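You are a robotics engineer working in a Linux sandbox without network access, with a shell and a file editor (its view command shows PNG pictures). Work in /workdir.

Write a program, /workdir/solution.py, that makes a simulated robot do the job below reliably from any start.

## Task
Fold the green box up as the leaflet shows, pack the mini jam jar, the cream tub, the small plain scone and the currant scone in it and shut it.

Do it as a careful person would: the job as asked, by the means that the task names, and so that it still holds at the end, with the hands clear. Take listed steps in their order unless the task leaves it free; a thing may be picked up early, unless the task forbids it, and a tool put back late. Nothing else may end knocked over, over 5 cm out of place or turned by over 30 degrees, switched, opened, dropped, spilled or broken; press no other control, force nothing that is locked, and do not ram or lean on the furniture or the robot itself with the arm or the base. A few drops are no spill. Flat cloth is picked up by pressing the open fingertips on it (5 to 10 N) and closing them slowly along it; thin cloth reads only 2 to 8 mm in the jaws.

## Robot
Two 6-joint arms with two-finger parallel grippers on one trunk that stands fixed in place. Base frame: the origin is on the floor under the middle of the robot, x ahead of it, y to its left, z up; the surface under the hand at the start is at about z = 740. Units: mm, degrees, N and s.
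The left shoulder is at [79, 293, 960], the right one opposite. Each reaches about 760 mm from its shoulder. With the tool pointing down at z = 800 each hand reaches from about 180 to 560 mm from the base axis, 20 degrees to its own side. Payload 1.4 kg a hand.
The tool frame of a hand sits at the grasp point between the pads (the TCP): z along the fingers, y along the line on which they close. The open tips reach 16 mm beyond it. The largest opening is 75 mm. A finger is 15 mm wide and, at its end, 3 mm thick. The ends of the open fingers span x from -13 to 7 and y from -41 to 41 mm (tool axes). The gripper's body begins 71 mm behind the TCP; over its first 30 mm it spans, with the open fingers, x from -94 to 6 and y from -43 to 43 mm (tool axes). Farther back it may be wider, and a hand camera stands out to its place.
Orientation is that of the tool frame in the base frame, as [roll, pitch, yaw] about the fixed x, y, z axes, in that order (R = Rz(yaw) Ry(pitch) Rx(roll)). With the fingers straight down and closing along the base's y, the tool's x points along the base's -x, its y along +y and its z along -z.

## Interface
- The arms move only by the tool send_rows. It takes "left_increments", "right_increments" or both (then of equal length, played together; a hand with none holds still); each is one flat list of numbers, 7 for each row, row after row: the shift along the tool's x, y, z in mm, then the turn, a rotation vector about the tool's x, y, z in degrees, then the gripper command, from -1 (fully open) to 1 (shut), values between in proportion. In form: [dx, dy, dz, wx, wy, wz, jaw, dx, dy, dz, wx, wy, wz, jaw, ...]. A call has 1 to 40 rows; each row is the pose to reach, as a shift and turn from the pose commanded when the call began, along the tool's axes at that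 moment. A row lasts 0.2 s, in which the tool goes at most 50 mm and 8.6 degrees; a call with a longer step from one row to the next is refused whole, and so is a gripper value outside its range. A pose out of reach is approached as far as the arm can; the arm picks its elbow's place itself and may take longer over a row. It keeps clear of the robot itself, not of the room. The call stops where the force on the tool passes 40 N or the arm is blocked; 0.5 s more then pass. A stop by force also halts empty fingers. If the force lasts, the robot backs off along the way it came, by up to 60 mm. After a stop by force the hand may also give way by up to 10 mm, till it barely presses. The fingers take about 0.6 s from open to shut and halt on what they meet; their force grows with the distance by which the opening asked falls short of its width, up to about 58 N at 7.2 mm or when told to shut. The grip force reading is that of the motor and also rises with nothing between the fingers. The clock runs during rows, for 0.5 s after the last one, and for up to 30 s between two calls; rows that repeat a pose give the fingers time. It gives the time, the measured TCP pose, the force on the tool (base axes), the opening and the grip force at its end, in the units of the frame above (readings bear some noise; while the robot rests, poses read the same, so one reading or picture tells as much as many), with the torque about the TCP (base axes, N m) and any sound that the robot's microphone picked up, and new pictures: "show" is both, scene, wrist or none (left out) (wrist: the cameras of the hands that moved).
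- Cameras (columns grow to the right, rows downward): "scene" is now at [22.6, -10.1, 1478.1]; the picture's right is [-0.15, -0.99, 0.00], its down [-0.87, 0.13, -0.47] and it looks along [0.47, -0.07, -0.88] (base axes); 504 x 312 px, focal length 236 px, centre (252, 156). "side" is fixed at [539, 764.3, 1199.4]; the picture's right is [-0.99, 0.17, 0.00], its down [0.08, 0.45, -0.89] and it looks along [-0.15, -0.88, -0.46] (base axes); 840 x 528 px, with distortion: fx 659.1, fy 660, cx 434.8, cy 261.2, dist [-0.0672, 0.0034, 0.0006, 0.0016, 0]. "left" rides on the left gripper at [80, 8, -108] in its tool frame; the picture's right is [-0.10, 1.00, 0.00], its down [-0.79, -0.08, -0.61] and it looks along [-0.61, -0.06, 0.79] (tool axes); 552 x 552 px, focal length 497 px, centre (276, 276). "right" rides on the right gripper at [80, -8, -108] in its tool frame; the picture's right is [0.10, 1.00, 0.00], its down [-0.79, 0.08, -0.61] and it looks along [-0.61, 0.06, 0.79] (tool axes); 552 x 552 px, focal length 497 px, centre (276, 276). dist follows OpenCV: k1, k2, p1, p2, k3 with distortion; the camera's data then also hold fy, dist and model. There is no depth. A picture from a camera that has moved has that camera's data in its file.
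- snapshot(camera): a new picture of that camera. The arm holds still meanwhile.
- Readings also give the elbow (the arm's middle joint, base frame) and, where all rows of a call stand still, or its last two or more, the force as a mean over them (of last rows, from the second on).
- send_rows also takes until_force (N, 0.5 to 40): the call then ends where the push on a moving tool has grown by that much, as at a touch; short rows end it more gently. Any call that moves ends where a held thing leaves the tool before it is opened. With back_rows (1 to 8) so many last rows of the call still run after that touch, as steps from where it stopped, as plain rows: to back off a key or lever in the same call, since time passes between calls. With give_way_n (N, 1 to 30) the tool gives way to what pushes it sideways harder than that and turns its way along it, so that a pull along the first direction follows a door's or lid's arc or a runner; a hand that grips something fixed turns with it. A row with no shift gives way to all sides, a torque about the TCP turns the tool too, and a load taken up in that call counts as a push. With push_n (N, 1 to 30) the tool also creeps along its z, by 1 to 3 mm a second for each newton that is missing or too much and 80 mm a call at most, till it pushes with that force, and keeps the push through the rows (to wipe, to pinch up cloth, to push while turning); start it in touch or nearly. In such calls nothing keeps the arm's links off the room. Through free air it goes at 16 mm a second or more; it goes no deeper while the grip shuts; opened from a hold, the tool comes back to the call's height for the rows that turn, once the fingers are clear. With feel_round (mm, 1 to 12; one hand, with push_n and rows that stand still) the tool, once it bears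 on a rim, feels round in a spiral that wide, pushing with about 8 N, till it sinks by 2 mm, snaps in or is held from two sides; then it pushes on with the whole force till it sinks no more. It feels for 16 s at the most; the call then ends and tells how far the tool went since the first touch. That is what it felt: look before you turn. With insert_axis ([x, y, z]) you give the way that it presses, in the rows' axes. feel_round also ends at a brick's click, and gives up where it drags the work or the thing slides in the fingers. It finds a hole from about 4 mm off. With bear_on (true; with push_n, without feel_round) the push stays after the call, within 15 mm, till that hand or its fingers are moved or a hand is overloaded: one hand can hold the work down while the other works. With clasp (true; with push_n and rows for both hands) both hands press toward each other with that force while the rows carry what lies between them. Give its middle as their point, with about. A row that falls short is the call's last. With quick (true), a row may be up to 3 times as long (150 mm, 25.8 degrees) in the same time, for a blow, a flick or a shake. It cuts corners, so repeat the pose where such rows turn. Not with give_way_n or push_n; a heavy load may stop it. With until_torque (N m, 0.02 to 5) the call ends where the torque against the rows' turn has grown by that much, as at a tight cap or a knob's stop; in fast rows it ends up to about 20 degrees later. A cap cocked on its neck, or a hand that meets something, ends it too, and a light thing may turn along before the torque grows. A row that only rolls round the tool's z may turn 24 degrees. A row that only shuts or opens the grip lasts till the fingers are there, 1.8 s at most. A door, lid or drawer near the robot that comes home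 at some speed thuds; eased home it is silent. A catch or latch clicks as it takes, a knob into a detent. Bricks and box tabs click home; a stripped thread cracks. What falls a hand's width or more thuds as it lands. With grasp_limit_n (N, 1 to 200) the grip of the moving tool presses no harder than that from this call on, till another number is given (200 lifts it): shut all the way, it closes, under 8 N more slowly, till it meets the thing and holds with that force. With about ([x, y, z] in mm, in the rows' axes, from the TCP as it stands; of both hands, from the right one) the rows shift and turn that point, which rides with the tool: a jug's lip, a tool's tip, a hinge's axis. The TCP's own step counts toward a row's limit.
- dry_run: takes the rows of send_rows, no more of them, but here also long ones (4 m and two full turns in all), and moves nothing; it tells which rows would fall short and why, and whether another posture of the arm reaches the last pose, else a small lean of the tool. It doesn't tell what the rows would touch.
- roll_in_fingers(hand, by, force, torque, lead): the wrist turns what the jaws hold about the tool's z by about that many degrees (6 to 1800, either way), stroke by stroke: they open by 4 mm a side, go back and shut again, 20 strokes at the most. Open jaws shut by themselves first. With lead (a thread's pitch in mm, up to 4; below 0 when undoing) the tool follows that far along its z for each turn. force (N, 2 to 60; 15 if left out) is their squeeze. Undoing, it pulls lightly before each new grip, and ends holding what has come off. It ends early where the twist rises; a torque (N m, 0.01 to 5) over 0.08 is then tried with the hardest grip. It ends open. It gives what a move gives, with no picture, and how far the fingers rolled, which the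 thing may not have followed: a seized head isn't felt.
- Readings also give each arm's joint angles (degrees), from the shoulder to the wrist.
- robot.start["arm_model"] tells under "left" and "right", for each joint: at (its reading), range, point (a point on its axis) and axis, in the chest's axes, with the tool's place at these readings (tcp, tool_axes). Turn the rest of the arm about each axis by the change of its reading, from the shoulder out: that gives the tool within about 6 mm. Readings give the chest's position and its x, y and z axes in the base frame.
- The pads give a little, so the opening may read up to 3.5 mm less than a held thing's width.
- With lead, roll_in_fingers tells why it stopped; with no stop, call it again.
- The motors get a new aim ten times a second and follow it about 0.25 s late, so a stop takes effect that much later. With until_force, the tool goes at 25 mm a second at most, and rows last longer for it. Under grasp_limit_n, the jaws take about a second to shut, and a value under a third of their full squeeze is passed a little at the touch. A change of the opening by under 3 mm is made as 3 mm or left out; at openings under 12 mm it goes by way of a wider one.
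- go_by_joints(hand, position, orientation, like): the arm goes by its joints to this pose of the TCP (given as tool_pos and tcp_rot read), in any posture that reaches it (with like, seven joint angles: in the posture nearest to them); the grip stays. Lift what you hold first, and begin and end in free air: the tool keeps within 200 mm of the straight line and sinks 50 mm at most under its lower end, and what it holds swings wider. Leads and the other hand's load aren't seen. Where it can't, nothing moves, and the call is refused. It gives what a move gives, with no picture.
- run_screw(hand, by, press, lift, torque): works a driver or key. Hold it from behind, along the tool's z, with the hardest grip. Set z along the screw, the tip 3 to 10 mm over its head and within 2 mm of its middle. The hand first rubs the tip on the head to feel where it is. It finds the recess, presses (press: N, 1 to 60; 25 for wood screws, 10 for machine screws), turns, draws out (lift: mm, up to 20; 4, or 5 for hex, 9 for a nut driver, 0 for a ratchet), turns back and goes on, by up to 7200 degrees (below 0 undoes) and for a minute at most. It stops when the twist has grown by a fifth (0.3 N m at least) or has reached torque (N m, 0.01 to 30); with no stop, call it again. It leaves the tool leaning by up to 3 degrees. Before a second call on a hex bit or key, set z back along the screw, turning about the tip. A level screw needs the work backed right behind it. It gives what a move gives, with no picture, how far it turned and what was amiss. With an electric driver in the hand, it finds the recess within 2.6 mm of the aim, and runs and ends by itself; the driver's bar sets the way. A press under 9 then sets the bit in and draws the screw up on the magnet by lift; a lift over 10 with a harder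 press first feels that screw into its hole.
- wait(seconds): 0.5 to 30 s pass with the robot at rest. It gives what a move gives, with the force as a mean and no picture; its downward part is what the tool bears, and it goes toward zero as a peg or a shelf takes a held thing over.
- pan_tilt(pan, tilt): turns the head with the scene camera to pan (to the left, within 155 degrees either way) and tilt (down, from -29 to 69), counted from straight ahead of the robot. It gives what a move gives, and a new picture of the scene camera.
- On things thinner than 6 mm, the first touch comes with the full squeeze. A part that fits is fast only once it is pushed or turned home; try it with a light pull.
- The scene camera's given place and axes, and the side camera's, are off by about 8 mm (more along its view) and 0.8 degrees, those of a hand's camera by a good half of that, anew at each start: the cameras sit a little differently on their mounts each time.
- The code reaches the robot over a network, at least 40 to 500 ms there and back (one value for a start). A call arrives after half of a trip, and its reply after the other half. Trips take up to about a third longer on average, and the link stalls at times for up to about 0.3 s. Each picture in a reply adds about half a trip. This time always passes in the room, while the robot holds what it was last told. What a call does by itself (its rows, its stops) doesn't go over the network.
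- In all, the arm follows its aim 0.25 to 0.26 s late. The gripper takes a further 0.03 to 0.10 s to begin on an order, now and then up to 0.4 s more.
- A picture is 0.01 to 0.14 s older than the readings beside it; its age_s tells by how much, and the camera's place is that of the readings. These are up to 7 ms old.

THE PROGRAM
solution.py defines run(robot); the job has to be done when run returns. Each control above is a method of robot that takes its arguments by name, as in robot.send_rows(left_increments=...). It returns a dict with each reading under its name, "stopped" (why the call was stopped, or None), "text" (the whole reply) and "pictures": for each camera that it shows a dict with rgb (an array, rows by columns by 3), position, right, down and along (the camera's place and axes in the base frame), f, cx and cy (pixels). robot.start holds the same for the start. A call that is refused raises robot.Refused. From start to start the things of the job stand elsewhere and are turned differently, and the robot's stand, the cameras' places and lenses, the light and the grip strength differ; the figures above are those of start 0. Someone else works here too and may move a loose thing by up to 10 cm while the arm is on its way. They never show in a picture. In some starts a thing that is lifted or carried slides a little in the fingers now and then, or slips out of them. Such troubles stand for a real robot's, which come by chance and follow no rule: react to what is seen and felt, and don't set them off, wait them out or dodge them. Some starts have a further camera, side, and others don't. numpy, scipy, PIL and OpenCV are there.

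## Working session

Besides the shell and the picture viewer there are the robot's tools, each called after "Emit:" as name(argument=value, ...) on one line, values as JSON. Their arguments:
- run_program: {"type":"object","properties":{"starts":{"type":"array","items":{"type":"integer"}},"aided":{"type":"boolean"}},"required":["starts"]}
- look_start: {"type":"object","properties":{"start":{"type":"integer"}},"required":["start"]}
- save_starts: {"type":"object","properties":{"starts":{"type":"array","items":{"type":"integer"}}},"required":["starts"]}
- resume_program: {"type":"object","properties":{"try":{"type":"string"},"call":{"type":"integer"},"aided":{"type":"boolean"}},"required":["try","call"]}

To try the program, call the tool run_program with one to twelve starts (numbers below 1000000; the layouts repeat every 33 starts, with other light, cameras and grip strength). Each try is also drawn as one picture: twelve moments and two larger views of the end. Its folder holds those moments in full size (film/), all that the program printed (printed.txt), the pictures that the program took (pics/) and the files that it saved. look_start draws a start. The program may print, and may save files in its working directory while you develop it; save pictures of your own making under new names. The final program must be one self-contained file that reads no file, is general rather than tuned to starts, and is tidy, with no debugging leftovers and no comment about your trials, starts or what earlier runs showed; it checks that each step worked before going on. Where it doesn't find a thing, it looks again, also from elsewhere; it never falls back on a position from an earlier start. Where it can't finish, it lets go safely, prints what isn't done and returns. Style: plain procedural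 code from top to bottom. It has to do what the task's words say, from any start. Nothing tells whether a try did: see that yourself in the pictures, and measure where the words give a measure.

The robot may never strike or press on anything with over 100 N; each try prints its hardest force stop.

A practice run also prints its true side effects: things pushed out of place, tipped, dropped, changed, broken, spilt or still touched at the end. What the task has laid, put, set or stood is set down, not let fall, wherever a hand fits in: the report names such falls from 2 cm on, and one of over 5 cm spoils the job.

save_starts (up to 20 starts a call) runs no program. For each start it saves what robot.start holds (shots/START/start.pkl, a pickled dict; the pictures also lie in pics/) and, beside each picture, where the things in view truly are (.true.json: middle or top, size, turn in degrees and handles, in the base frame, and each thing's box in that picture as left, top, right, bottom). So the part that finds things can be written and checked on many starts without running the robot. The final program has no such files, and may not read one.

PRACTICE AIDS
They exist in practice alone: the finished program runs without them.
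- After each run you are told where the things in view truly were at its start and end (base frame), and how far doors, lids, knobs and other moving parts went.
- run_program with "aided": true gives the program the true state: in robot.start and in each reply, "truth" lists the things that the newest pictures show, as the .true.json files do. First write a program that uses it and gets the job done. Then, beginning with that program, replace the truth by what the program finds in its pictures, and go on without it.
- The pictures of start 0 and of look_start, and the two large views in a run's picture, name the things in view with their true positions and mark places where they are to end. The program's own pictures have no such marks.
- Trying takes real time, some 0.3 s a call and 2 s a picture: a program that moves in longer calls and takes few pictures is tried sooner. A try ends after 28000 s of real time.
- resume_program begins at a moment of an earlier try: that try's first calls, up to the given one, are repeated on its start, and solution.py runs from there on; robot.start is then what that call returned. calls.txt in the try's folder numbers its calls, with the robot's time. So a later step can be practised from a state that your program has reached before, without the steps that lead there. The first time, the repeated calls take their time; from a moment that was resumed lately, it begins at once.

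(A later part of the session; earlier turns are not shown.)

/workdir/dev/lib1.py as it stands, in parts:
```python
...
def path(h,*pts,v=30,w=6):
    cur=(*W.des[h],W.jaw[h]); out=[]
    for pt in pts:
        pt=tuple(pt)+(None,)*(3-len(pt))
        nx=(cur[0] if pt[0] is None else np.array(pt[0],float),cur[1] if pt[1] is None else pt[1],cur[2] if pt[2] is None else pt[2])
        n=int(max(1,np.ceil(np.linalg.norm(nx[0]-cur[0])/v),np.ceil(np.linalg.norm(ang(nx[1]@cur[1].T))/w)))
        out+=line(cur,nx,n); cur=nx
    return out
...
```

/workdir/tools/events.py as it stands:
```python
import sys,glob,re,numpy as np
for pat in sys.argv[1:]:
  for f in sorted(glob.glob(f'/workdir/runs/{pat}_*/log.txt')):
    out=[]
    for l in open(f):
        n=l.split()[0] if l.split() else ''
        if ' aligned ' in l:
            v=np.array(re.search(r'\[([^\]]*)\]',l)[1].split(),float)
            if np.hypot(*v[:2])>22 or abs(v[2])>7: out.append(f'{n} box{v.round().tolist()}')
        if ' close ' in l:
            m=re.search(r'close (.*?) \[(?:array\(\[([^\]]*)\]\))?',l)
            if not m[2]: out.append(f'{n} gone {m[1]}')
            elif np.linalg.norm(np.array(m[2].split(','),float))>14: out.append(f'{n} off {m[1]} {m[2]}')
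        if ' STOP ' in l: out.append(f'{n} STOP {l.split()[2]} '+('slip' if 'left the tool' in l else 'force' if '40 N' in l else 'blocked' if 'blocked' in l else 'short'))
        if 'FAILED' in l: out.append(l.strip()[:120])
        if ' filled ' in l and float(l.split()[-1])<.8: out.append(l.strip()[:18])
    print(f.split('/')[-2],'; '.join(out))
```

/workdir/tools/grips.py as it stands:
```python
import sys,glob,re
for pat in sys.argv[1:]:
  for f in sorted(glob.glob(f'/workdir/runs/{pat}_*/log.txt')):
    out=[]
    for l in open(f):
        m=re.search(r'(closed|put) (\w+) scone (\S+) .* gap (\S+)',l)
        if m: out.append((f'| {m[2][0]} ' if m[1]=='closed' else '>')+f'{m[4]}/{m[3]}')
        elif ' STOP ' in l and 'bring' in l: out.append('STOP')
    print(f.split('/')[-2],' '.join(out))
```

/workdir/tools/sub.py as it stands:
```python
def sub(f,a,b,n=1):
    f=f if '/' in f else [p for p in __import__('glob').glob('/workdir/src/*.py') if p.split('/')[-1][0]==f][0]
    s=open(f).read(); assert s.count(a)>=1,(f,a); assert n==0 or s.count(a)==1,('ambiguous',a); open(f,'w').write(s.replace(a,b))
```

Emit:
run_program(starts=[2242,2243,2244,2245,2246,2247,2248,2249], aided=true)

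```text
start 2242: the program ran to its end; ended at 921 s after 472 calls; force stops 0; side effects: none; picture: runs/151_start2242/film.png
truly, at the start (base frame, mm): green box middle [346.0, 54.0, 741.0], turned -60.0 degrees; mini jam jar middle [538.0, -256.0, 761.0], turned -79.0 degrees; green box inside top [350.0, 56.0, 743.0], turned -60.0 degrees; cream tub middle [445.0, -400.0, 757.0], turned 22.0 degrees; small plain scone middle [571.0, 214.0, 761.0], turned 112.0 degrees; currant scone middle [382.0, 332.0, 758.0], turned 131.0 degrees; green box right front ear middle [328.0, -103.0, 741.0], turned to -0.0 degrees (shut 90.0, open 0.0); green box left front ear middle [202.0, 119.0, 741.0], turned to -0.0 degrees (shut 90.0, open 0.0); green box left outer wall middle [279.0, 173.0, 741.0], turned to 0.0 degrees (shut 90.0, open 0.0); green box front wall middle [264.0, 7.0, 741.0], turned to 0.0 degrees (shut 90.0, open 0.0); green box right outer wall middle [414.0, -64.0, 741.0], turned to -0.0 degrees (shut 90.0, open 0.0); green box right wall top middle [432.0, -96.0, 741.0], turned to -0.0 degrees (shut 90.0, open 0.0); green box left wall top middle [261.0, 204.0, 741.0], turned to 0.0 degrees (shut 90.0, open 0.0); green box right inner wall middle [450.0, -127.0, 741.0], turned to -0.0 degrees (shut 90.0, open 0.0); green box left inner wall middle [243.0, 235.0, 741.0], turned to 0.0 degrees (shut 90.0, open 0.0); green box left back ear middle [364.0, 211.0, 741.0], turned to 0.0 degrees (shut 90.0, open 0.0)
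truly, at the end (base frame, mm): green box middle [403.0, 4.0, 741.0], turned -91.0 degrees; mini jam jar middle [423.0, -19.0, 764.0], turned -87.0 degrees; green box inside top [407.0, 4.0, 743.0], turned -91.0 degrees; cream tub middle [427.0, 43.0, 760.0], turned 39.0 degrees; small plain scone middle [379.0, 20.0, 761.0], turned 120.0 degrees; currant scone middle [379.0, -39.0, 761.0], turned 120.0 degrees; striped candy cane middle [349.0, 434.0, 786.0], turned -90.0 degrees; pointed fir biscuit middle [399.0, 472.0, 791.0], turned -90.0 degrees; gingerbread fence middle [349.0, 518.0, 770.0], turned -90.0 degrees; gingerbread chimney middle [449.0, 437.0, 784.0], turned -90.0 degrees; flat-topped fir biscuit middle [399.0, 568.0, 785.0], turned -90.0 degrees; red door biscuit middle [349.0, 601.0, 777.0], turned -90.0 degrees; gingerbread side wall middle [449.0, 551.0, 784.0], turned -90.0 degrees; gingerbread roof panel middle [499.0, 520.0, 798.0], turned -90.0 degrees; slotted biscuit stand middle [449.0, 520.0, 751.0], turned -90.0 degrees; doorway gable middle [549.0, 520.0, 815.0], turned -90.0 degrees
truly, parts that move: green box right front ear turns from 90 (shut) to 0 (open) degrees: -0 at the start, -73.1 to 172 on the way, 89.5 at the end; green box left front ear turns from 90 (shut) to 0 (open) degrees: -0 at the start, -73.1 to 172 on the way, 89.5 at the end; green box left outer wall turns from 90 (shut) to 0 (open) degrees: 0 at the start, 0 to 90.4 on the way, 89.6 at the end; green box front wall turns from 90 (shut) to 0 (open) degrees: 0 at the start, 0 to 159.9 on the way, 89.2 at the end; green box right outer wall turns from 90 (shut) to 0 (open) degrees: -0 at the start, -0 to 90.4 on the way, 89.6 at the end; green box right wall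 top turns from 90 (shut) to 0 (open) degrees: -0 at the start, -0 to 98.4 on the way, 82.4 at the end; green box left wall top turns from 90 (shut) to 0 (open) degrees: 0 at the start, -0.4 to 98.6 on the way, 81.8 at the end; green box right inner wall turns from 90 (shut) to 0 (open) degrees: -0 at the start, -0 to 108.1 on the way, 96.9 at the end

start 2243: the program ran to its end; ended at 1116 s after 503 calls; force stops 0; side effects: tea plain broken; picture: runs/151_start2243/film.png
truly, at the start (base frame, mm): green box middle [301.0, -2.0, 741.0], turned -52.0 degrees; mini jam jar middle [311.0, -241.0, 761.0], turned 64.0 degrees; green box inside top [304.0, 0.0, 743.0], turned -52.0 degrees; cream tub middle [502.0, -240.0, 757.0], turned 9.0 degrees; small plain scone middle [474.0, 366.0, 758.0], turned -26.0 degrees; currant scone middle [373.0, 301.0, 758.0], turned -18.0 degrees; green box right front ear middle [307.0, -160.0, 741.0], turned to -0.0 degrees (shut 90.0, open 0.0); green box right outer wall middle [385.0, -109.0, 741.0], turned to 0.0 degrees (shut 90.0, open 0.0); green box right wall top middle [408.0, -138.0, 741.0], turned to 0.0 degrees (shut 90.0, open 0.0); green box front wall middle [227.0, -61.0, 741.0], turned to 0.0 degrees (shut 90.0, open 0.0); green box right inner wall middle [430.0, -166.0, 741.0], turned to 0.0 degrees (shut 90.0, open 0.0); green box left back ear middle [294.0, 155.0, 741.0], turned to 0.0 degrees (shut 90.0, open 0.0); green box right back ear middle [453.0, -44.0, 741.0], turned to 0.0 degrees (shut 90.0, open 0.0); green box left outer wall middle [216.0, 105.0, 741.0], turned to 0.0 degrees (shut 90.0, open 0.0); green box left lid wing middle [376.0, 206.0, 741.0], turned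 to 0.0 degrees (shut 90.0, open 0.0); green box back wall middle [375.0, 56.0, 741.0], turned to -0.0 degrees (shut 90.0, open 0.0)
truly, at the end (base frame, mm): green box middle [388.0, 15.0, 741.0], turned -90.0 degrees; mini jam jar middle [411.0, 54.0, 764.0], turned 30.0 degrees; green box inside top [392.0, 15.0, 743.0], turned -90.0 degrees; cream tub middle [410.0, -6.0, 760.0], turned 1.0 degrees; small plain scone middle [359.0, 32.0, 761.0], turned -35.0 degrees; currant scone middle [364.0, -28.0, 761.0], turned -16.0 degrees; striped candy cane middle [299.0, 484.0, 786.0], turned -90.0 degrees; pointed fir biscuit middle [349.0, 522.0, 791.0], turned -90.0 degrees; gingerbread chimney middle [399.0, 487.0, 784.0], turned -90.0 degrees; gingerbread fence middle [299.0, 568.0, 770.0], turned -90.0 degrees; flat-topped fir biscuit middle [349.0, 618.0, 785.0], turned -90.0 degrees; gingerbread roof panel middle [449.0, 570.0, 798.0], turned -90.0 degrees; gingerbread side wall middle [399.0, 601.0, 784.0], turned -90.0 degrees; slotted biscuit stand middle [399.0, 570.0, 751.0], turned -90.0 degrees; red door biscuit middle [299.0, 651.0, 777.0], turned -90.0 degrees; doorway gable middle [499.0, 570.0, 815.0], turned -90.0 degrees
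truly, parts that move: green box right front ear turns from 90 (shut) to 0 (open) degrees: -0 at the start, -71.4 to 172 on the way, 89.5 at the end; green box right outer wall turns from 90 (shut) to 0 (open) degrees: 0 at the start, 0 to 90.4 on the way, 89.6 at the end; green box right wall top turns from 90 (shut) to 0 (open) degrees: 0 at the start, -0.3 to 98.6 on the way, 81.9 at the end; green box front wall turns from 90 (shut) to 0 (open) degrees: 0 at the start, 0 to 159.3 on the way, 89.2 at the end; green box right inner wall turns from 90 (shut) to 0 (open) degrees: 0 at the start, -0.1 to 110.7 on the way, 97.4 at the end; green box left back ear turns from 90 (shut) to 0 (open) degrees: 0 at the start, 0 to 172 on the way, 89.6 at the end; green box right back ear turns from 90 (shut) to 0 (open) degrees: 0 at the start, 0 to 172 on the way, 89.6 at the end; green box left outer wall turns from 90 (shut) to 0 (open) degrees: 0 at the start, 0 to 90.4 on the way, 89.6 at the end

start 2244: the program ran to its end; ended at 1015 s after 508 calls; force stops 1, the hardest at 40 N; side effects: none; picture: runs/151_start2244/film.png
truly, at the start (base frame, mm): green box middle [370.0, 30.0, 741.0], turned -78.0 degrees; mini jam jar middle [456.0, -272.0, 761.0], turned -39.0 degrees; green box inside top [374.0, 31.0, 743.0], turned -78.0 degrees; cream tub middle [361.0, -325.0, 757.0], turned 85.0 degrees; small plain scone middle [455.0, 258.0, 758.0], turned 121.0 degrees; currant scone middle [578.0, 277.0, 758.0], turned 146.0 degrees; green box left wall top middle [335.0, 200.0, 741.0], turned to 0.0 degrees (shut 90.0, open 0.0); green box left outer wall middle [343.0, 164.0, 741.0], turned to 0.0 degrees (shut 90.0, open 0.0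); green box left inner wall middle [328.0, 235.0, 741.0], turned to 0.0 degrees (shut 90.0, open 0.0); green box left back ear middle [436.0, 174.0, 741.0], turned to 0.0 degrees (shut 90.0, open 0.0); green box right front ear middle [304.0, -113.0, 741.0], turned to -0.0 degrees (shut 90.0, open 0.0); green box left front ear middle [253.0, 137.0, 741.0], turned to -0.0 degrees (shut 90.0, open 0.0); green box right outer wall middle [397.0, -103.0, 741.0], turned to 0.0 degrees (shut 90.0, open 0.0); green box right wall top middle [404.0, -139.0, 741.0], turned to 0.0 degrees (shut 90.0, open 0.0); green box right inner wall middle [412.0, -174.0, 741.0], turned to 0.0 degrees (shut 90.0, open 0.0); striped candy cane middle [299.0, 384.0, 786.0], turned -90.0 degrees
truly, at the end (base frame, mm): green box middle [404.0, -27.0, 741.0], turned -92.0 degrees; mini jam jar middle [423.0, -49.0, 764.0], turned -47.0 degrees; green box inside top [408.0, -27.0, 743.0], turned -92.0 degrees; cream tub middle [427.0, 13.0, 760.0], turned 91.0 degrees; small plain scone middle [380.0, -9.0, 761.0], turned 124.0 degrees; currant scone middle [379.0, -69.0, 761.0], turned 141.0 degrees; striped candy cane middle [299.0, 384.0, 786.0], turned -90.0 degrees; pointed fir biscuit middle [349.0, 422.0, 791.0], turned -90.0 degrees; gingerbread fence middle [299.0, 468.0, 770.0], turned -90.0 degrees; gingerbread chimney middle [399.0, 387.0, 784.0], turned -90.0 degrees; flat-topped fir biscuit middle [349.0, 518.0, 785.0], turned -90.0 degrees; gingerbread side wall middle [399.0, 501.0, 784.0], turned -90.0 degrees; red door biscuit middle [299.0, 551.0, 777.0], turned -90.0 degrees; gingerbread roof panel middle [449.0, 470.0, 798.0], turned -90.0 degrees; slotted biscuit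 stand middle [399.0, 470.0, 751.0], turned -90.0 degrees; doorway gable middle [499.0, 470.0, 815.0], turned -90.0 degrees
truly, parts that move: green box left wall top turns from 90 (shut) to 0 (open) degrees: 0 at the start, 0 to 98.7 on the way, 82 at the end; green box left outer wall turns from 90 (shut) to 0 (open) degrees: 0 at the start, 0 to 90.4 on the way, 89.6 at the end; green box left inner wall turns from 90 (shut) to 0 (open) degrees: 0 at the start, 0 to 109.2 on the way, 97.3 at the end; green box left back ear turns from 90 (shut) to 0 (open) degrees: 0 at the start, -1.2 to 169.9 on the way, 89.6 at the end; green box right front ear turns from 90 (shut) to 0 (open) degrees: -0 at the start, -74.2 to 172 on the way, 89.5 at the end; green box left front ear turns from 90 (shut) to 0 (open) degrees: -0 at the start, -74.2 to 172 on the way, 89.5 at the end; green box right outer wall turns from 90 (shut) to 0 (open) degrees: 0 at the start, 0 to 90.4 on the way, 89.6 at the end; green box right wall top turns from 90 (shut) to 0 (open) degrees: 0 at the start, 0 to 98.6 on the way, 82.5 at the end

start 2245: the program ran to its end; ended at 1272 s after 568 calls; force stops 0; side effects: none; picture: runs/151_start2245/film.png
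truly, at the start (base frame, mm): green box middle [499.0, 203.0, 742.0], turned 135.0 degrees; mini jam jar middle [411.0, -196.0, 761.0], turned 112.0 degrees; green box inside top [496.0, 201.0, 743.0], turned 135.0 degrees; cream tub middle [520.0, -319.0, 757.0], turned -59.0 degrees; small plain scone middle [421.0, 407.0, 758.0], turned -68.0 degrees; currant scone middle [651.0, 391.0, 758.0], turned 141.0 degrees; green box right back ear middle [342.0, 226.0, 742.0], turned to -0.0 degrees (shut 90.0, open 0.0); green box right lid wing middle [283.0, 151.0, 742.0], turned to -0.0 degrees (shut 90.0, open 0.0); green box tuck flap middle [304.0, 6.0, 742.0], turned to 0.0 degrees (shut 90.0, open 0.0); green box right outer wall middle [401.0, 299.0, 742.0], turned to 0.0 degrees (shut 90.0, open 0.0); green box right wall top middle [375.0, 325.0, 742.0], turned to -0.0 degrees (shut 90.0, open 0.0); green box back wall middle [432.0, 136.0, 742.0], turned to 0.0 degrees (shut 90.0, open 0.0); green box right inner wall middle [350.0, 350.0, 742.0], turned to -0.0 degrees (shut 90.0, open 0.0); green box left lid wing middle [450.0, -13.0, 742.0], turned to -0.0 degrees (shut 90.0, open 0.0); green box lid middle [367.0, 70.0, 742.0], turned to -0.0 degrees (shut 90.0, open 0.0); green box right front ear middle [473.0, 359.0, 742.0], turned to -0.0 degrees (shut 90.0, open 0.0)
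truly, at the end (base frame, mm): green box middle [383.0, 0.0, 741.0], turned -90.0 degrees; mini jam jar middle [405.0, -21.0, 764.0], turned 94.0 degrees; green box inside top [387.0, 0.0, 743.0], turned -90.0 degrees; cream tub middle [360.0, -46.0, 760.0], turned -60.0 degrees; small plain scone middle [358.0, 17.0, 761.0], turned -138.0 degrees; currant scone middle [407.0, 44.0, 761.0], turned 133.0 degrees; striped candy cane middle [349.0, 484.0, 786.0], turned -90.0 degrees; pointed fir biscuit middle [399.0, 522.0, 791.0], turned -90.0 degrees; gingerbread chimney middle [449.0, 487.0, 784.0], turned -90.0 degrees; gingerbread fence middle [349.0, 568.0, 770.0], turned -90.0 degrees; flat-topped fir biscuit middle [399.0, 618.0, 785.0], turned -90.0 degrees; gingerbread side wall middle [449.0, 601.0, 784.0], turned -90.0 degrees; red door biscuit middle [349.0, 651.0, 777.0], turned -90.0 degrees; gingerbread roof panel middle [499.0, 570.0, 798.0], turned -90.0 degrees; slotted biscuit stand middle [449.0, 570.0, 751.0], turned -90.0 degrees; doorway gable middle [549.0, 570.0, 815.0], turned -90.0 degrees
truly, parts that move: green box right back ear turns from 90 (shut) to 0 (open) degrees: -0 at the start, -0 to 172 on the way, 89.6 at the end; green box right lid wing turns from 90 (shut) to 0 (open) degrees: -0 at the start, -0 to 172 on the way, 91.7 at the end; green box tuck flap turns from 90 (shut) to 0 (open) degrees: 0 at the start, -1.1 to 120.3 on the way, 88.6 at the end; green box right outer wall turns from 90 (shut) to 0 (open) degrees: 0 at the start, -0.1 to 90.4 on the way, 89.6 at the end; green box right wall top turns from 90 (shut) to 0 (open) degrees: -0 at the start, -0.3 to 98.4 on the way, 82.9 at the end; green box back wall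 turns from 90 (shut) to 0 (open) degrees: 0 at the start, -0.1 to 91.1 on the way, 91.1 at the end; green box right inner wall turns from 90 (shut) to 0 (open) degrees: -0 at the start, -0.1 to 105.5 on the way, 96.4 at the end; green box left lid wing turns from 90 (shut) to 0 (open) degrees: -0 at the start, -0 to 172 on the way, 91.2 at the end

start 2246: the program ran to its end; ended at 981 s after 450 calls; force stops 1, the hardest at 40 N; side effects: none; picture: runs/151_start2246/film.png
truly, at the start (base frame, mm): green box middle [388.0, -44.0, 742.0], turned -90.0 degrees; mini jam jar middle [568.0, -282.0, 761.0], turned -25.0 degrees; green box inside top [392.0, -44.0, 743.0], turned -90.0 degrees; cream tub middle [515.0, -431.0, 757.0], turned -10.0 degrees; small plain scone middle [658.0, 192.0, 758.0], turned 87.0 degrees; currant scone middle [363.0, 282.0, 758.0], turned 44.0 degrees; green box right front ear middle [295.0, -171.0, 742.0], turned to -0.0 degrees (shut 90.0, open 0.0); green box right wall top middle [389.0, -216.0, 742.0], turned to -0.0 degrees (shut 90.0, open 0.0); green box right inner wall middle [389.0, -252.0, 742.0], turned to -0.0 degrees (shut 90.0, open 0.0); green box right outer wall middle [389.0, -180.0, 742.0], turned to 0.0 degrees (shut 90.0, open 0.0); green box left front ear middle [295.0, 84.0, 742.0], turned to -0.0 degrees (shut 90.0, open 0.0); green box right back ear middle [482.0, -171.0, 742.0], turned to -0.0 degrees (shut 90.0, open 0.0); green box front wall middle [294.0, -44.0, 742.0], turned to -0.0 degrees (shut 90.0, open 0.0); green box left outer wall middle [388.0, 93.0, 742.0], turned to 0.0 degrees (shut 90.0, open 0.0); green box left wall top middle [388.0, 129.0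, 742.0], turned to -0.0 degrees (shut 90.0, open 0.0); green box left inner wall middle [388.0, 165.0, 742.0], turned to -0.0 degrees (shut 90.0, open 0.0)
truly, at the end (base frame, mm): green box middle [382.0, -32.0, 741.0], turned -92.0 degrees; mini jam jar middle [354.0, -79.0, 764.0], turned -35.0 degrees; green box inside top [386.0, -32.0, 743.0], turned -92.0 degrees; cream tub middle [359.0, -17.0, 760.0], turned 3.0 degrees; small plain scone middle [406.0, 12.0, 761.0], turned 96.0 degrees; currant scone middle [401.0, -50.0, 761.0], turned 46.0 degrees; striped candy cane middle [399.0, 384.0, 786.0], turned -90.0 degrees; gingerbread fence middle [399.0, 468.0, 770.0], turned -90.0 degrees; pointed fir biscuit middle [449.0, 422.0, 791.0], turned -90.0 degrees; red door biscuit middle [399.0, 551.0, 777.0], turned -90.0 degrees; flat-topped fir biscuit middle [449.0, 518.0, 785.0], turned -90.0 degrees; gingerbread chimney middle [499.0, 387.0, 784.0], turned -90.0 degrees; gingerbread side wall middle [499.0, 501.0, 784.0], turned -90.0 degrees; slotted biscuit stand middle [499.0, 470.0, 751.0], turned -90.0 degrees; gingerbread roof panel middle [549.0, 470.0, 798.0], turned -90.0 degrees; green box right wall top middle [378.0, -132.0, 808.0], turned to 82.7 degrees (shut 90.0, open 0.0)
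truly, parts that move: green box right front ear turns from 90 (shut) to 0 (open) degrees: -0 at the start, -75.1 to 172 on the way, 89.5 at the end; green box right wall top turns from 90 (shut) to 0 (open) degrees: -0 at the start, -0.1 to 98.4 on the way, 82.7 at the end; green box right inner wall turns from 90 (shut) to 0 (open) degrees: -0 at the start, -0.1 to 109 on the way, 96.7 at the end; green box right outer wall turns from 90 (shut) to 0 (open) degrees: 0 at the start, 0 to 90.4 on the way, 89.6 at the end; green box left front ear turns from 90 (shut) to 0 (open) degrees: -0 at the start, -75.1 to 172 on the way, 89.6 at the end; green box right back ear turns from 90 (shut) to 0 (open) degrees: -0 at the start, -0 to 172 on the way, 89.6 at the end; green box front wall turns from 90 (shut) to 0 (open) degrees: -0 at the start, -0 to 160.5 on the way, 89.2 at the end; green box left outer wall turns from 90 (shut) to 0 (open) degrees: 0 at the start, 0 to 90.4 on the way, 89.6 at the end

start 2247: the program ran to its end; ended at 885 s after 456 calls; force stops 0; side effects: none; picture: runs/151_start2247/film.png
truly, at the start (base frame, mm): green box middle [367.0, 187.0, 741.0], turned -85.0 degrees; mini jam jar middle [506.0, -106.0, 761.0], turned -11.0 degrees; green box inside top [371.0, 187.0, 743.0], turned -85.0 degrees; cream tub middle [505.0, -225.0, 757.0], turned -126.0 degrees; small plain scone middle [498.0, 451.0, 758.0], turned -72.0 degrees; currant scone middle [601.0, 431.0, 758.0], turned 138.0 degrees; striped candy cane middle [349.0, 534.0, 786.0], turned -90.0 degrees; gingerbread fence middle [349.0, 618.0, 770.0], turned -90.0 degrees; red door biscuit middle [349.0, 701.0, 777.0], turned -90.0 degrees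; pointed fir biscuit middle [399.0, 572.0, 791.0], turned -90.0 degrees; flat-topped fir biscuit middle [399.0, 668.0, 785.0], turned -90.0 degrees; gingerbread chimney middle [449.0, 537.0, 784.0], turned -90.0 degrees; gingerbread side wall middle [449.0, 651.0, 784.0], turned -90.0 degrees; slotted biscuit stand middle [449.0, 620.0, 751.0], turned -90.0 degrees; gingerbread roof panel middle [499.0, 620.0, 798.0], turned -90.0 degrees; green box left inner wall middle [350.0, 395.0, 741.0], turned to 0.0 degrees (shut 90.0, open 0.0)
truly, at the end (base frame, mm): green box middle [387.0, 7.0, 741.0], turned -91.0 degrees; mini jam jar middle [410.0, 48.0, 764.0], turned -32.0 degrees; green box inside top [391.0, 7.0, 743.0], turned -91.0 degrees; cream tub middle [410.0, -13.0, 760.0], turned -137.0 degrees; small plain scone middle [363.0, 26.0, 761.0], turned -72.0 degrees; currant scone middle [363.0, -34.0, 761.0], turned 120.0 degrees; striped candy cane middle [349.0, 534.0, 786.0], turned -90.0 degrees; pointed fir biscuit middle [399.0, 572.0, 791.0], turned -90.0 degrees; gingerbread chimney middle [449.0, 537.0, 784.0], turned -90.0 degrees; gingerbread fence middle [349.0, 618.0, 770.0], turned -90.0 degrees; flat-topped fir biscuit middle [399.0, 668.0, 785.0], turned -90.0 degrees; gingerbread side wall middle [449.0, 651.0, 784.0], turned -90.0 degrees; gingerbread roof panel middle [499.0, 620.0, 798.0], turned -90.0 degrees; slotted biscuit stand middle [449.0, 620.0, 751.0], turned -90.0 degrees; red door biscuit middle [349.0, 701.0, 777.0], turned -90.0 degrees; green box left wall top middle [390.0, 107.0, 808.0], turned to 82.2 degrees (shut 90.0, open 0.0)
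truly, parts that move: green box left inner wall turns from 90 (shut) to 0 (open) degrees: 0 at the start, 0 to 105.2 on the way, 97.1 at the end; green box left wall top turns from 90 (shut) to 0 (open) degrees: 0 at the start, -0.2 to 98.7 on the way, 82.2 at the end; green box left front ear turns from 90 (shut) to 0 (open) degrees: -0 at the start, -72.2 to 172 on the way, 89.6 at the end; green box left outer wall turns from 90 (shut) to 0 (open) degrees: 0 at the start, 0 to 90.4 on the way, 89.6 at the end; green box left back ear turns from 90 (shut) to 0 (open) degrees: 0 at the start, 0 to 172 on the way, 89.6 at the end; green box front wall turns from 90 (shut) to 0 (open) degrees: 0 at the start, 0 to 159.6 on the way, 89.2 at the end; green box back wall turns from 90 (shut) to 0 (open) degrees: -0 at the start, -0 to 91.1 on the way, 91.1 at the end; green box right outer wall turns from 90 (shut) to 0 (open) degrees: 0 at the start, 0 to 90.4 on the way, 89.6 at the end

start 2248: the program ran to its end; ended at 957 s after 494 calls; force stops 0; side effects: none; picture: runs/151_start2248/film.png
truly, at the start (base frame, mm): green box middle [445.0, 59.0, 741.0], turned -79.0 degrees; mini jam jar middle [374.0, -241.0, 761.0], turned 53.0 degrees; green box inside top [449.0, 60.0, 743.0], turned -79.0 degrees; cream tub middle [462.0, -248.0, 757.0], turned -144.0 degrees; small plain scone middle [606.0, 343.0, 758.0], turned 78.0 degrees; currant scone middle [445.0, 377.0, 758.0], turned -150.0 degrees; green box right front ear middle [377.0, -83.0, 741.0], turned to -0.0 degrees (shut 90.0, open 0.0); green box front wall middle [353.0, 42.0, 741.0], turned to 0.0 degrees (shut 90.0, open 0.0); green box left front ear middle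 [330.0, 168.0, 741.0], turned to -0.0 degrees (shut 90.0, open 0.0); green box left outer wall middle [420.0, 194.0, 741.0], turned to 0.0 degrees (shut 90.0, open 0.0); green box left wall top middle [414.0, 229.0, 741.0], turned to 0.0 degrees (shut 90.0, open 0.0); green box right outer wall middle [470.0, -75.0, 741.0], turned to 0.0 degrees (shut 90.0, open 0.0); green box left inner wall middle [407.0, 264.0, 741.0], turned to 0.0 degrees (shut 90.0, open 0.0); green box right wall top middle [477.0, -111.0, 741.0], turned to 0.0 degrees (shut 90.0, open 0.0); green box right inner wall middle [484.0, -146.0, 741.0], turned to 0.0 degrees (shut 90.0, open 0.0); green box left back ear middle [514.0, 202.0, 741.0], turned to 0.0 degrees (shut 90.0, open 0.0)
truly, at the end (base frame, mm): green box middle [385.0, 11.0, 741.0], turned -92.0 degrees; mini jam jar middle [419.0, 51.0, 764.0], turned 49.0 degrees; green box inside top [389.0, 11.0, 743.0], turned -92.0 degrees; cream tub middle [359.0, -34.0, 760.0], turned -154.0 degrees; small plain scone middle [362.0, 29.0, 761.0], turned 119.0 degrees; currant scone middle [403.0, -6.0, 761.0], turned -176.0 degrees; striped candy cane middle [349.0, 534.0, 786.0], turned -90.0 degrees; pointed fir biscuit middle [399.0, 572.0, 791.0], turned -90.0 degrees; gingerbread chimney middle [449.0, 537.0, 784.0], turned -90.0 degrees; gingerbread fence middle [349.0, 618.0, 770.0], turned -90.0 degrees; flat-topped fir biscuit middle [399.0, 668.0, 785.0], turned -90.0 degrees; gingerbread side wall middle [449.0, 651.0, 784.0], turned -90.0 degrees; gingerbread roof panel middle [499.0, 620.0, 798.0], turned -90.0 degrees; red door biscuit middle [349.0, 701.0, 777.0], turned -90.0 degrees; slotted biscuit stand middle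 [449.0, 620.0, 751.0], turned -90.0 degrees; green box left wall top middle [388.0, 111.0, 808.0], turned to 82.8 degrees (shut 90.0, open 0.0)
truly, parts that move: green box right front ear turns from 90 (shut) to 0 (open) degrees: -0 at the start, -70.1 to 172 on the way, 89.5 at the end; green box front wall turns from 90 (shut) to 0 (open) degrees: 0 at the start, 0 to 159.2 on the way, 89.2 at the end; green box left front ear turns from 90 (shut) to 0 (open) degrees: -0 at the start, -70.1 to 172 on the way, 89.5 at the end; green box left outer wall turns from 90 (shut) to 0 (open) degrees: 0 at the start, 0 to 90.4 on the way, 89.6 at the end; green box left wall top turns from 90 (shut) to 0 (open) degrees: 0 at the start, -0.3 to 98.3 on the way, 82.8 at the end; green box right outer wall turns from 90 (shut) to 0 (open) degrees: 0 at the start, 0 to 90.4 on the way, 89.6 at the end; green box left inner wall turns from 90 (shut) to 0 (open) degrees: 0 at the start, -0.2 to 101.1 on the way, 96.5 at the end; green box right wall top turns from 90 (shut) to 0 (open) degrees: 0 at the start, -0.4 to 98.4 on the way, 82.2 at the end

start 2249: the program ran to its end; ended at 974 s after 498 calls; force stops 0; side effects: tea plain broken; picture: runs/151_start2249/film.png
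truly, at the start (base frame, mm): green box middle [424.0, -45.0, 741.0], turned -93.0 degrees; mini jam jar middle [596.0, -234.0, 761.0], turned 9.0 degrees; green box inside top [428.0, -45.0, 743.0], turned -93.0 degrees; cream tub middle [608.0, -349.0, 757.0], turned -147.0 degrees; small plain scone middle [475.0, 287.0, 758.0], turned -122.0 degrees; currant scone middle [633.0, 294.0, 758.0], turned 71.0 degrees; green box left front ear middle [338.0, 87.0, 741.0], turned to -0.0 degrees (shut 90.0, open 0.0); green box left outer wall middle [432.0, 91.0, 741.0], turned to 0.0 degrees (shut 90.0, open 0.0); green box left wall top middle [434.0, 127.0, 741.0], turned to 0.0 degrees (shut 90.0, open 0.0); green box left inner wall middle [436.0, 163.0, 741.0], turned to 0.0 degrees (shut 90.0, open 0.0); green box front wall middle [330.0, -40.0, 741.0], turned to 0.0 degrees (shut 90.0, open 0.0); green box left back ear middle [525.0, 77.0, 741.0], turned to 0.0 degrees (shut 90.0, open 0.0); striped candy cane middle [399.0, 384.0, 786.0], turned -90.0 degrees; green box back wall middle [519.0, -51.0, 741.0], turned to -0.0 degrees (shut 90.0, open 0.0); green box right inner wall middle [413.0, -254.0, 741.0], turned to 0.0 degrees (shut 90.0, open 0.0); green box right front ear middle [324.0, -167.0, 741.0], turned to -0.0 degrees (shut 90.0, open 0.0)
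truly, at the end (base frame, mm): green box middle [388.0, -34.0, 741.0], turned -89.0 degrees; mini jam jar middle [409.0, -53.0, 764.0], turned 2.0 degrees; green box inside top [392.0, -34.0, 743.0], turned -89.0 degrees; cream tub middle [364.0, -81.0, 760.0], turned -143.0 degrees; small plain scone middle [413.0, 7.0, 761.0], turned -119.0 degrees; currant scone middle [361.0, -18.0, 761.0], turned 72.0 degrees; striped candy cane middle [399.0, 384.0, 786.0], turned -90.0 degrees; gingerbread fence middle [399.0, 468.0, 770.0], turned -90.0 degrees; pointed fir biscuit middle [449.0, 422.0, 791.0], turned -90.0 degrees; red door biscuit middle [399.0, 551.0, 777.0], turned -90.0 degrees; flat-topped fir biscuit middle [449.0, 518.0, 785.0], turned -90.0 degrees; gingerbread chimney middle [499.0, 387.0, 784.0], turned -90.0 degrees; gingerbread side wall middle [499.0, 501.0, 784.0], turned -90.0 degrees; slotted biscuit stand middle [499.0, 470.0, 751.0], turned -90.0 degrees; gingerbread roof panel middle [549.0, 470.0, 798.0], turned -90.0 degrees; green box right wall top middle [390.0, -134.0, 808.0], turned to 81.9 degrees (shut 90.0, open 0.0)
truly, parts that move: green box left front ear turns from 90 (shut) to 0 (open) degrees: -0 at the start, -72.2 to 172 on the way, 89.5 at the end; green box left outer wall turns from 90 (shut) to 0 (open) degrees: 0 at the start, 0 to 90.4 on the way, 89.6 at the end; green box left wall top turns from 90 (shut) to 0 (open) degrees: 0 at the start, -0.9 to 98.4 on the way, 82.6 at the end; green box left inner wall turns from 90 (shut) to 0 (open) degrees: 0 at the start, -0.7 to 109.8 on the way, 96.7 at the end; green box front wall turns from 90 (shut) to 0 (open) degrees: 0 at the start, 0 to 159.7 on the way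, 89.2 at the end; green box left back ear turns from 90 (shut) to 0 (open) degrees: 0 at the start, -1.2 to 172 on the way, 89.6 at the end; green box back wall turns from 90 (shut) to 0 (open) degrees: -0 at the start, -0 to 91.1 on the way, 91.1 at the end; green box right inner wall turns from 90 (shut) to 0 (open) degrees: 0 at the start, -0.1 to 109.9 on the way, 97.4 at the end
```

```bash
cd /workdir; python3 tools/grips.py 151 | cut -c1-250; python3 tools/events.py 151 | cut -c1-220; for s in 2243 2249; do echo == $s; grep -E "(closed|put|grasp|park|there|close) (first|second)|feel|STOP|FOUL" runs/151_start$s/log.txt | cut -c1-190; done
```

```text
151_start2242 | f 41.7/3.1 >41.7/2.7 | s 41.5/3.1 >41.5/3.1 | f 40.6/3.8 >40.6/4.0 | s 42.2/2.3 >42.2/2.7
151_start2243 | s 41.3/3.9 >41.3/3.6 | f 41.9/2.1 >41.9/1.2 | s 43.4/2.5 >43.4/1.8 | f 41.6/0.6 >37.7/3.7
151_start2244 | f 40.8/3.8 >40.8/3.6 | s 41.5/3.6 >41.5/2.4 | s 41.8/3.3 >41.8/2.5 | f 42.2/3.2 >42.2/3.1
151_start2245 | f 40.9/3.9 >40.9/3.7 STOP STOP STOP | s 43.3/2.4 >43.0/2.1 | f 41.2/3.9 >41.2/4.0 | f 43.7/1.7 >43.7/1.8
151_start2246 | f 44.4/1.6 >42.4/2.7 | s 41.9/2.7 >41.9/2.7 | f 43.4/2.3 >43.4/1.1
151_start2247 | s 41.8/2.3 >41.8/2.9 | f 42.2/2.7 >42.2/3.1
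151_start2248 | s 42.0/3.3 >42.0/3.2 | s 42.0/3.6 >42.0/2.5 | f 42.5/2.9 >42.5/2.7
151_start2249 | f 41.6/1.0 >37.0/4.3 | f 41.9/1.0 STOP >37.3/4.5 | s 42.2/3.1 >42.2/2.7
151_start2242 #51 STOP grip/set_jaws slip; #353 STOP grip/set_jaws slip
151_start2243 #37 STOP grip/set_jaws slip; #55 STOP grip/set_jaws slip; #400 STOP grip/set_jaws slip; #405 STOP holds/set_jaws slip
151_start2244 #66 STOP grip/set_jaws slip; #84 STOP grip/set_jaws slip; #192 STOP fold_front_wall/sweep force; #269 box[6.0, -22.0, -1.0]
151_start2245 #69 STOP grip/set_jaws slip; #83 STOP bring_blank/drag blocked; #84 STOP bring_blank/drag blocked; #121 STOP bring_blank/drag short; #453 STOP grip/set_jaws slip; #464 filled 0.0238
151_start2246 #108 STOP fold_first_ear/draw_up_ear force; #244 STOP fold_box/stand_back_wall blocked
151_start2247 
151_start2248 #276 STOP fold_box/stand_back_wall blocked; #278 STOP fold_box/stand_back_wall blocked; #280 STOP fold_box/stand_back_wall blocked
151_start2249 #71 STOP grip/set_jaws slip; #76 STOP holds/set_jaws slip; #329 STOP grip/set_jaws slip; #331 STOP grip/bring slip; #341 STOP holds/set_jaws slip
== 2243
#31 grasp second scone 1.6 left -1 22
#33 close second scone [array([2., 1.])] [array([-294.3,  375.5])]
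#35 there second scone 0.61 0.61
#37 STOP grip/set_jaws stopped in row 6 (left hand): the held thing left the tool; the commanded pose is now the measured one []
#38 closed second scone 3.9 l tip [-190.5  246.7   11.3] err [-0.3 -1.  -0.7] F [ 1.   1.6 -2. ] gap 41.3 
#39 park second scone [-412.  580.] 14.0 22
#42 put second scone 3.6 l tip [-157.2  480.9   13.8] err [-1.7 -1.1 -0.2] F [-1.   0.4  0.7] gap 41.3 
#48 grasp first scone 2.8 left 8 32
#51 close first scone [array([ 1.8, -1.3])] [array([-360.5,  475.8])]
#53 there first scone 0.72 0.72
#55 STOP grip/set_jaws stopped in row 6 (left hand): the held thing left the tool; the commanded pose is now the measured one []
#56 closed first scone 2.1 l tip [-179.5  368.3   11. ] err [-0.5 -1.3 -1. ] F [ 0.9 -1.3 -0.7] gap 41.9 
#57 park first scone [-316.  640.] 16.0 32
#60 put first scone 1.2 l tip [-41.1 468.8  15.3] err [ 0.9 -0.9  1.3] F [ 0.1 -0.4  1.4] gap 41.9 
#373 grasp second scone 2.8 left 12 24
#376 close second scone [array([ 2.1, -1. ])] [array([-410. ,  580.1])]
#378 there second scone 0.64 0.64
#380 closed second scone 2.5 l tip [-401.3  191.9   10.1] err [ 2.  -1.  -1.9] F [ 0.3 -2.9  1.5] gap 43.4 
#387 put second scone 1.8 l tip [ 43.7 -22.3  20.1] err [-0.3 -1.  -0.3] F [-1.  -0.6  1.1] gap 43.4 
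#393 grasp first scone 3.3 left 1 28
#395 close first scone [array([1.8, 0. ])] [array([-311.7,  642.6])]
#398 there first scone 0.69 0.69
#400 STOP grip/set_jaws stopped in row 6 (left hand): the held thing left the tool; the commanded pose is now the measured one []
#401 closed first scone 0.6 l tip [-304.   254.7   10. ] err [ 0.9 -1.  -2. ] F [ 0.1  4.5 -1.2] gap 41.6 
#401 feel 41.6 0.6
#403 feel 41.6 0.7
#404 feel 41.6 0.7
#405 STOP holds/set_jaws stopped in row 5 (left hand): the held thing left the tool; the commanded pose is now the measured one []
#412 put first scone 3.7 l tip [-16.2 -22.4  16. ] err [-0.2 -2.  -1. ] F [-1.5  0.7  1.4] gap 37.7 
== 2249
#64 grasp first scone 3.0 left -1 32
#67 close first scone [array([ 3.6, -0. ])] [array([-292.1,  475.4])]
#69 there first scone 0.74 0.74
#71 STOP grip/set_jaws stopped in row 6 (left hand): the held thing left the tool; the commanded pose is now the measured one []
#72 closed first scone 1.0 l tip [-335.3   36.7   11.5] err [-0.5 -0.7 -0.5] F [ 1.1 -1.8 -0.2] gap 41.6 
#73 park first scone [-184.  640.] 19.0 32
#74 feel 41.6 0.8
#75 feel 41.6 0.6
#76 STOP holds/set_jaws stopped in row 4 (left hand): the held thing left the tool; the commanded pose is now the measured one []
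#79 put first scone 4.3 l tip [-235.   209.5   21.1] err [0.7 1.6 7.1] F [-0.9 -3.3  2.4] gap 37.0 
#322 grasp first scone 4.4 left -11 44
#325 close first scone [array([ 4.8, -2.5])] [array([-185.1,  640.6])]
#327 there first scone 0.7 0.7
#329 STOP grip/set_jaws stopped in row 5 (left hand): the held thing left the tool; the commanded pose is now the measured one []
#330 closed first scone 1.0 l tip [-211.2  258.8   13.6] err [ 0.6 -0.6  1.6] F [ 0.4 -1.5  0.3] gap 41.9 
#331 STOP grip/bring stopped in row 2 (left hand): the held thing left the tool; the commanded pose is now the measured one []
#332 feel 41.9 0.8
#334 feel 41.9 0.9
#339 feel 41.9 0.4
#340 feel 41.9 0.5
#341 STOP holds/set_jaws stopped in row 3 (left hand): the held thing left the tool; the commanded pose is now the measured one []
#343 put first scone 4.5 l tip [-40.8  32.3  28.5] err [1.2 3.2 8.1] F [-2.1 -1.   5.1] gap 37.3 
#393 grasp second scone 3.0 left 0 24
#395 close second scone [array([3.2, 2.2])] [array([-297.7,  634.4])]
#395 grasp second scone 3.3 left 0 28
#397 close second scone [array([ 0.1, -0.2])] [array([-297.7,  634.3])]
#400 there second scone 0.64 0.64
#402 closed second scone 3.1 l tip [-324.7  252.3   13.4] err [0.3 1.  1.4] F [-0.3 -2.   2. ] gap 42.2 
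#409 put second scone 2.7 l tip [-16.4 -22.3  16.2] err [-0.4 -1.9 -0.8] F [0.6 1.  1.5] gap 42.2 
```

```bash
cd /workdir && python3 - <<'E'
import sys; sys.path.insert(0,'tools')
from sub import sub
sub('f','"scone": (41.5, 2.4)}','"scone": (41.5, 3)}')
E
grep -n -B6 -A3 '^GRIPS' src/f_carry.py; python3 tools/build.py final && python3 tools/lint.py; wc solution.py; diff solution.py final_135.py | head -300
```

```text
127-
128-# ---------------------------------------------------------------- picking and placing
129-
130-TIPS_UP, LIFTED, STRAY = 12, 40, 130
131-# For each kind of thing, the opening that the jaws go for and the force that they may use. They close in
132-# steps of 3 mm and so pass a small force by some newtons, and a scone dents at 7.
133:GRIPS = {"jar": (0, 20), "tub": (0, 10), "scone": (41.5, 3)}
134-
135-
136-def square(middle, half, cell):
unused top []
undefined []
S attrs only stored set() only loaded set()
lines 2256 triple blank 0
  2256  13492 100747 solution.py
549c549
<     S.things, S.empty, S.packed, S.held, S.heard, S.table_end = {}, [], [], None, "", np.inf
---
>     S.things, S.packed, S.held, S.heard, S.table_end = {}, [], None, "", np.inf
644,645c644
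<     """How green a picture is, less the camera's colour cast, and how far it is overexposed. Both show on
<     the table's wood."""
---
>     """How green a picture is, less the camera's colour cast, which shows on the table's wood."""
649,653c648,651
<     redness, shot.exposure = sample(np.log(red / green), pixels), 1
<     wood = (sample(shot.hidden, pixels, 1) == 0) & (redness > 0.1) & (redness < 0.5)
<     if wood.sum() > 40:
<         shot.exposure = max(np.percentile(sample(red, pixels)[wood], 30) / 150, 1)
<         red = red * np.exp(np.clip(0.23 - np.median(redness[wood]), -0.18, 0.02))
---
>     wood = sample(np.log(red / green), pixels)[sample(shot.hidden, pixels, 1) == 0]
>     wood = wood[(wood > 0.1) & (wood < 0.5)]
>     if len(wood) > 40:
>         red = red * np.exp(np.clip(0.23 - np.median(wood), -0.18, 0.02))
831,832c829
<     The cameras bleach what is bright; that is undone, so that hues hold in sunlight. Where the red is
<     burnt out, the yellow stands in for it."""
---
>     The cameras bleach what is bright; that is undone, so that hues hold in sunlight."""
837c834
<     red, green, blue = np.log(colours) - np.log(1 - 0.75 * (colours / 259 / shot.exposure) ** 2.2) / 2.2
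---
>     red, green, blue = np.log(colours) - np.log(1 - 0.75 * (colours / 259) ** 2.2) / 2.2
843d839
<     view.red = np.where(colours[0] > 252, np.maximum(view.red, view.yellow), view.red)
865,866c861
<         on_table = summed(view.wood | view.card, disc(60, cell)) > 0.45 * summed(view.seen, disc(60, cell))
<         match, radius = np.maximum(match, view.glare & on_table), radius - 3
---
>         match, radius = np.maximum(match, view.glare), radius - 3
1067,1068c1062,1063
< # For each kind of thing, the opening that the jaws go for and the force that they may use. They close in
< # steps of 3 mm and so pass a small force by some newtons, and a scone dents at 7.
---
> # For each kind of thing, the opening that the jaws go for and the force that they may use. They pass
> # a small force by some newtons, and a scone dents at 7, so its grip is kept light by the opening.
1079,1080c1074
<     it may have been moved, and none where three close looks found nothing. Returns the names of those that
<     did not show plainly."""
---
>     it may have been moved. Returns the names of those that did not show plainly."""
1082c1076
<     for kind in dict.fromkeys(THINGS[name] for name in names):
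---
>     for kind in {THINGS[name] for name in names}:
1085c1079
<             away = {name: np.linalg.norm(S.things[name] - p) if name in S.things else STRAY for name in THINGS}
---
>             away = {name: np.linalg.norm(S.things[name] - p) if name in S.things else STRAY for name in alike}
1087,1088c1081
<             if (near and all(away[name] > 35 for name in THINGS if name not in missing)
<                     and sum(np.linalg.norm(p - q) < 25 for q in S.empty) < 3):
---
>             if near and all(away[name] > 35 for name in alike if name not in missing):
1121c1114
<                                   for y in (340, 480, 620)], missing)
---
>                                   for y in (280, 440, 600)], missing)
1133,1134d1125
<     if not found:
<         S.empty.append(S.things[name])
1154c1145
<     if margin < 5 or p[2] < 150 and not reaches(hand, changed(p, (0, 0, 50))):
---
>     if margin < 5 or not reaches(hand, changed(p, (0, 0, 50))):
1275,1279c1266,1270
< def set_down(hand, name, p):
<     """Lower the held thing till it all but stands, so that it is not pressed on the ground, and open
<     the jaws. Returns whether it came along."""
<     bring(hand, changed(p, 12 * Z), step=12)
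<     arrived = bring(hand, changed(p, 2 * Z), step=4)
---
> def set_down(hand, name, *poses):
>     """Lower the held thing through poses till it all but stands, so that it is not pressed on the ground,
>     and open the jaws. Returns whether it came along."""
>     bring(hand, *poses[:-1], changed(poses[-1], 12 * Z), step=12)
>     arrived = bring(hand, changed(poses[-1], 2 * Z), step=4)
1286,1293d1276
< def put_back():
<     """Set the held thing down where it was picked up."""
<     if S.held:
<         hand, name, p = S.held
<         carry(hand, name, p)
<         set_down(hand, name, p)
< 
< 
1981,1982c1964
<     """Put the handiest of the things that are still out at a place in the box. Returns its name, or None if
<     it has stayed outside. It crosses the wall with room to spare, as it may have slid down in the fingers."""
---
>     """Put the handiest of the things that are still out at a place in the box. Returns its name."""
1995c1977
<         ((side * 225, -25), 66), ((side * 165, -25), 112), ((slot[0], min(slot[1], -5)), 112),
---
>         ((side * 225, -25), 66), ((side * 160, -25), 98), ((slot[0], min(slot[1], -5)), 98),
2003,2007c1985
<     if bring(hand, changed(p, z=54), step=12) and tip(hand)[2] > 63:
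<         bring(hand, over, edge, beside)
<         put_back()
<         return None
<     if set_down(hand, name, p):
---
>     if set_down(hand, name, changed(p, z=58), p):
2237c2215,2217
<         put_back()
---
>         _, name, p = S.held
>         carry(hand, name, p)
>         set_down(hand, name, p)
```

```bash
cd /workdir && cp solution.py final_152.py && grep -n -i -E 'DEV|debug|open\(|pickle|truth' solution.py | head
```

```text
(no output)
```

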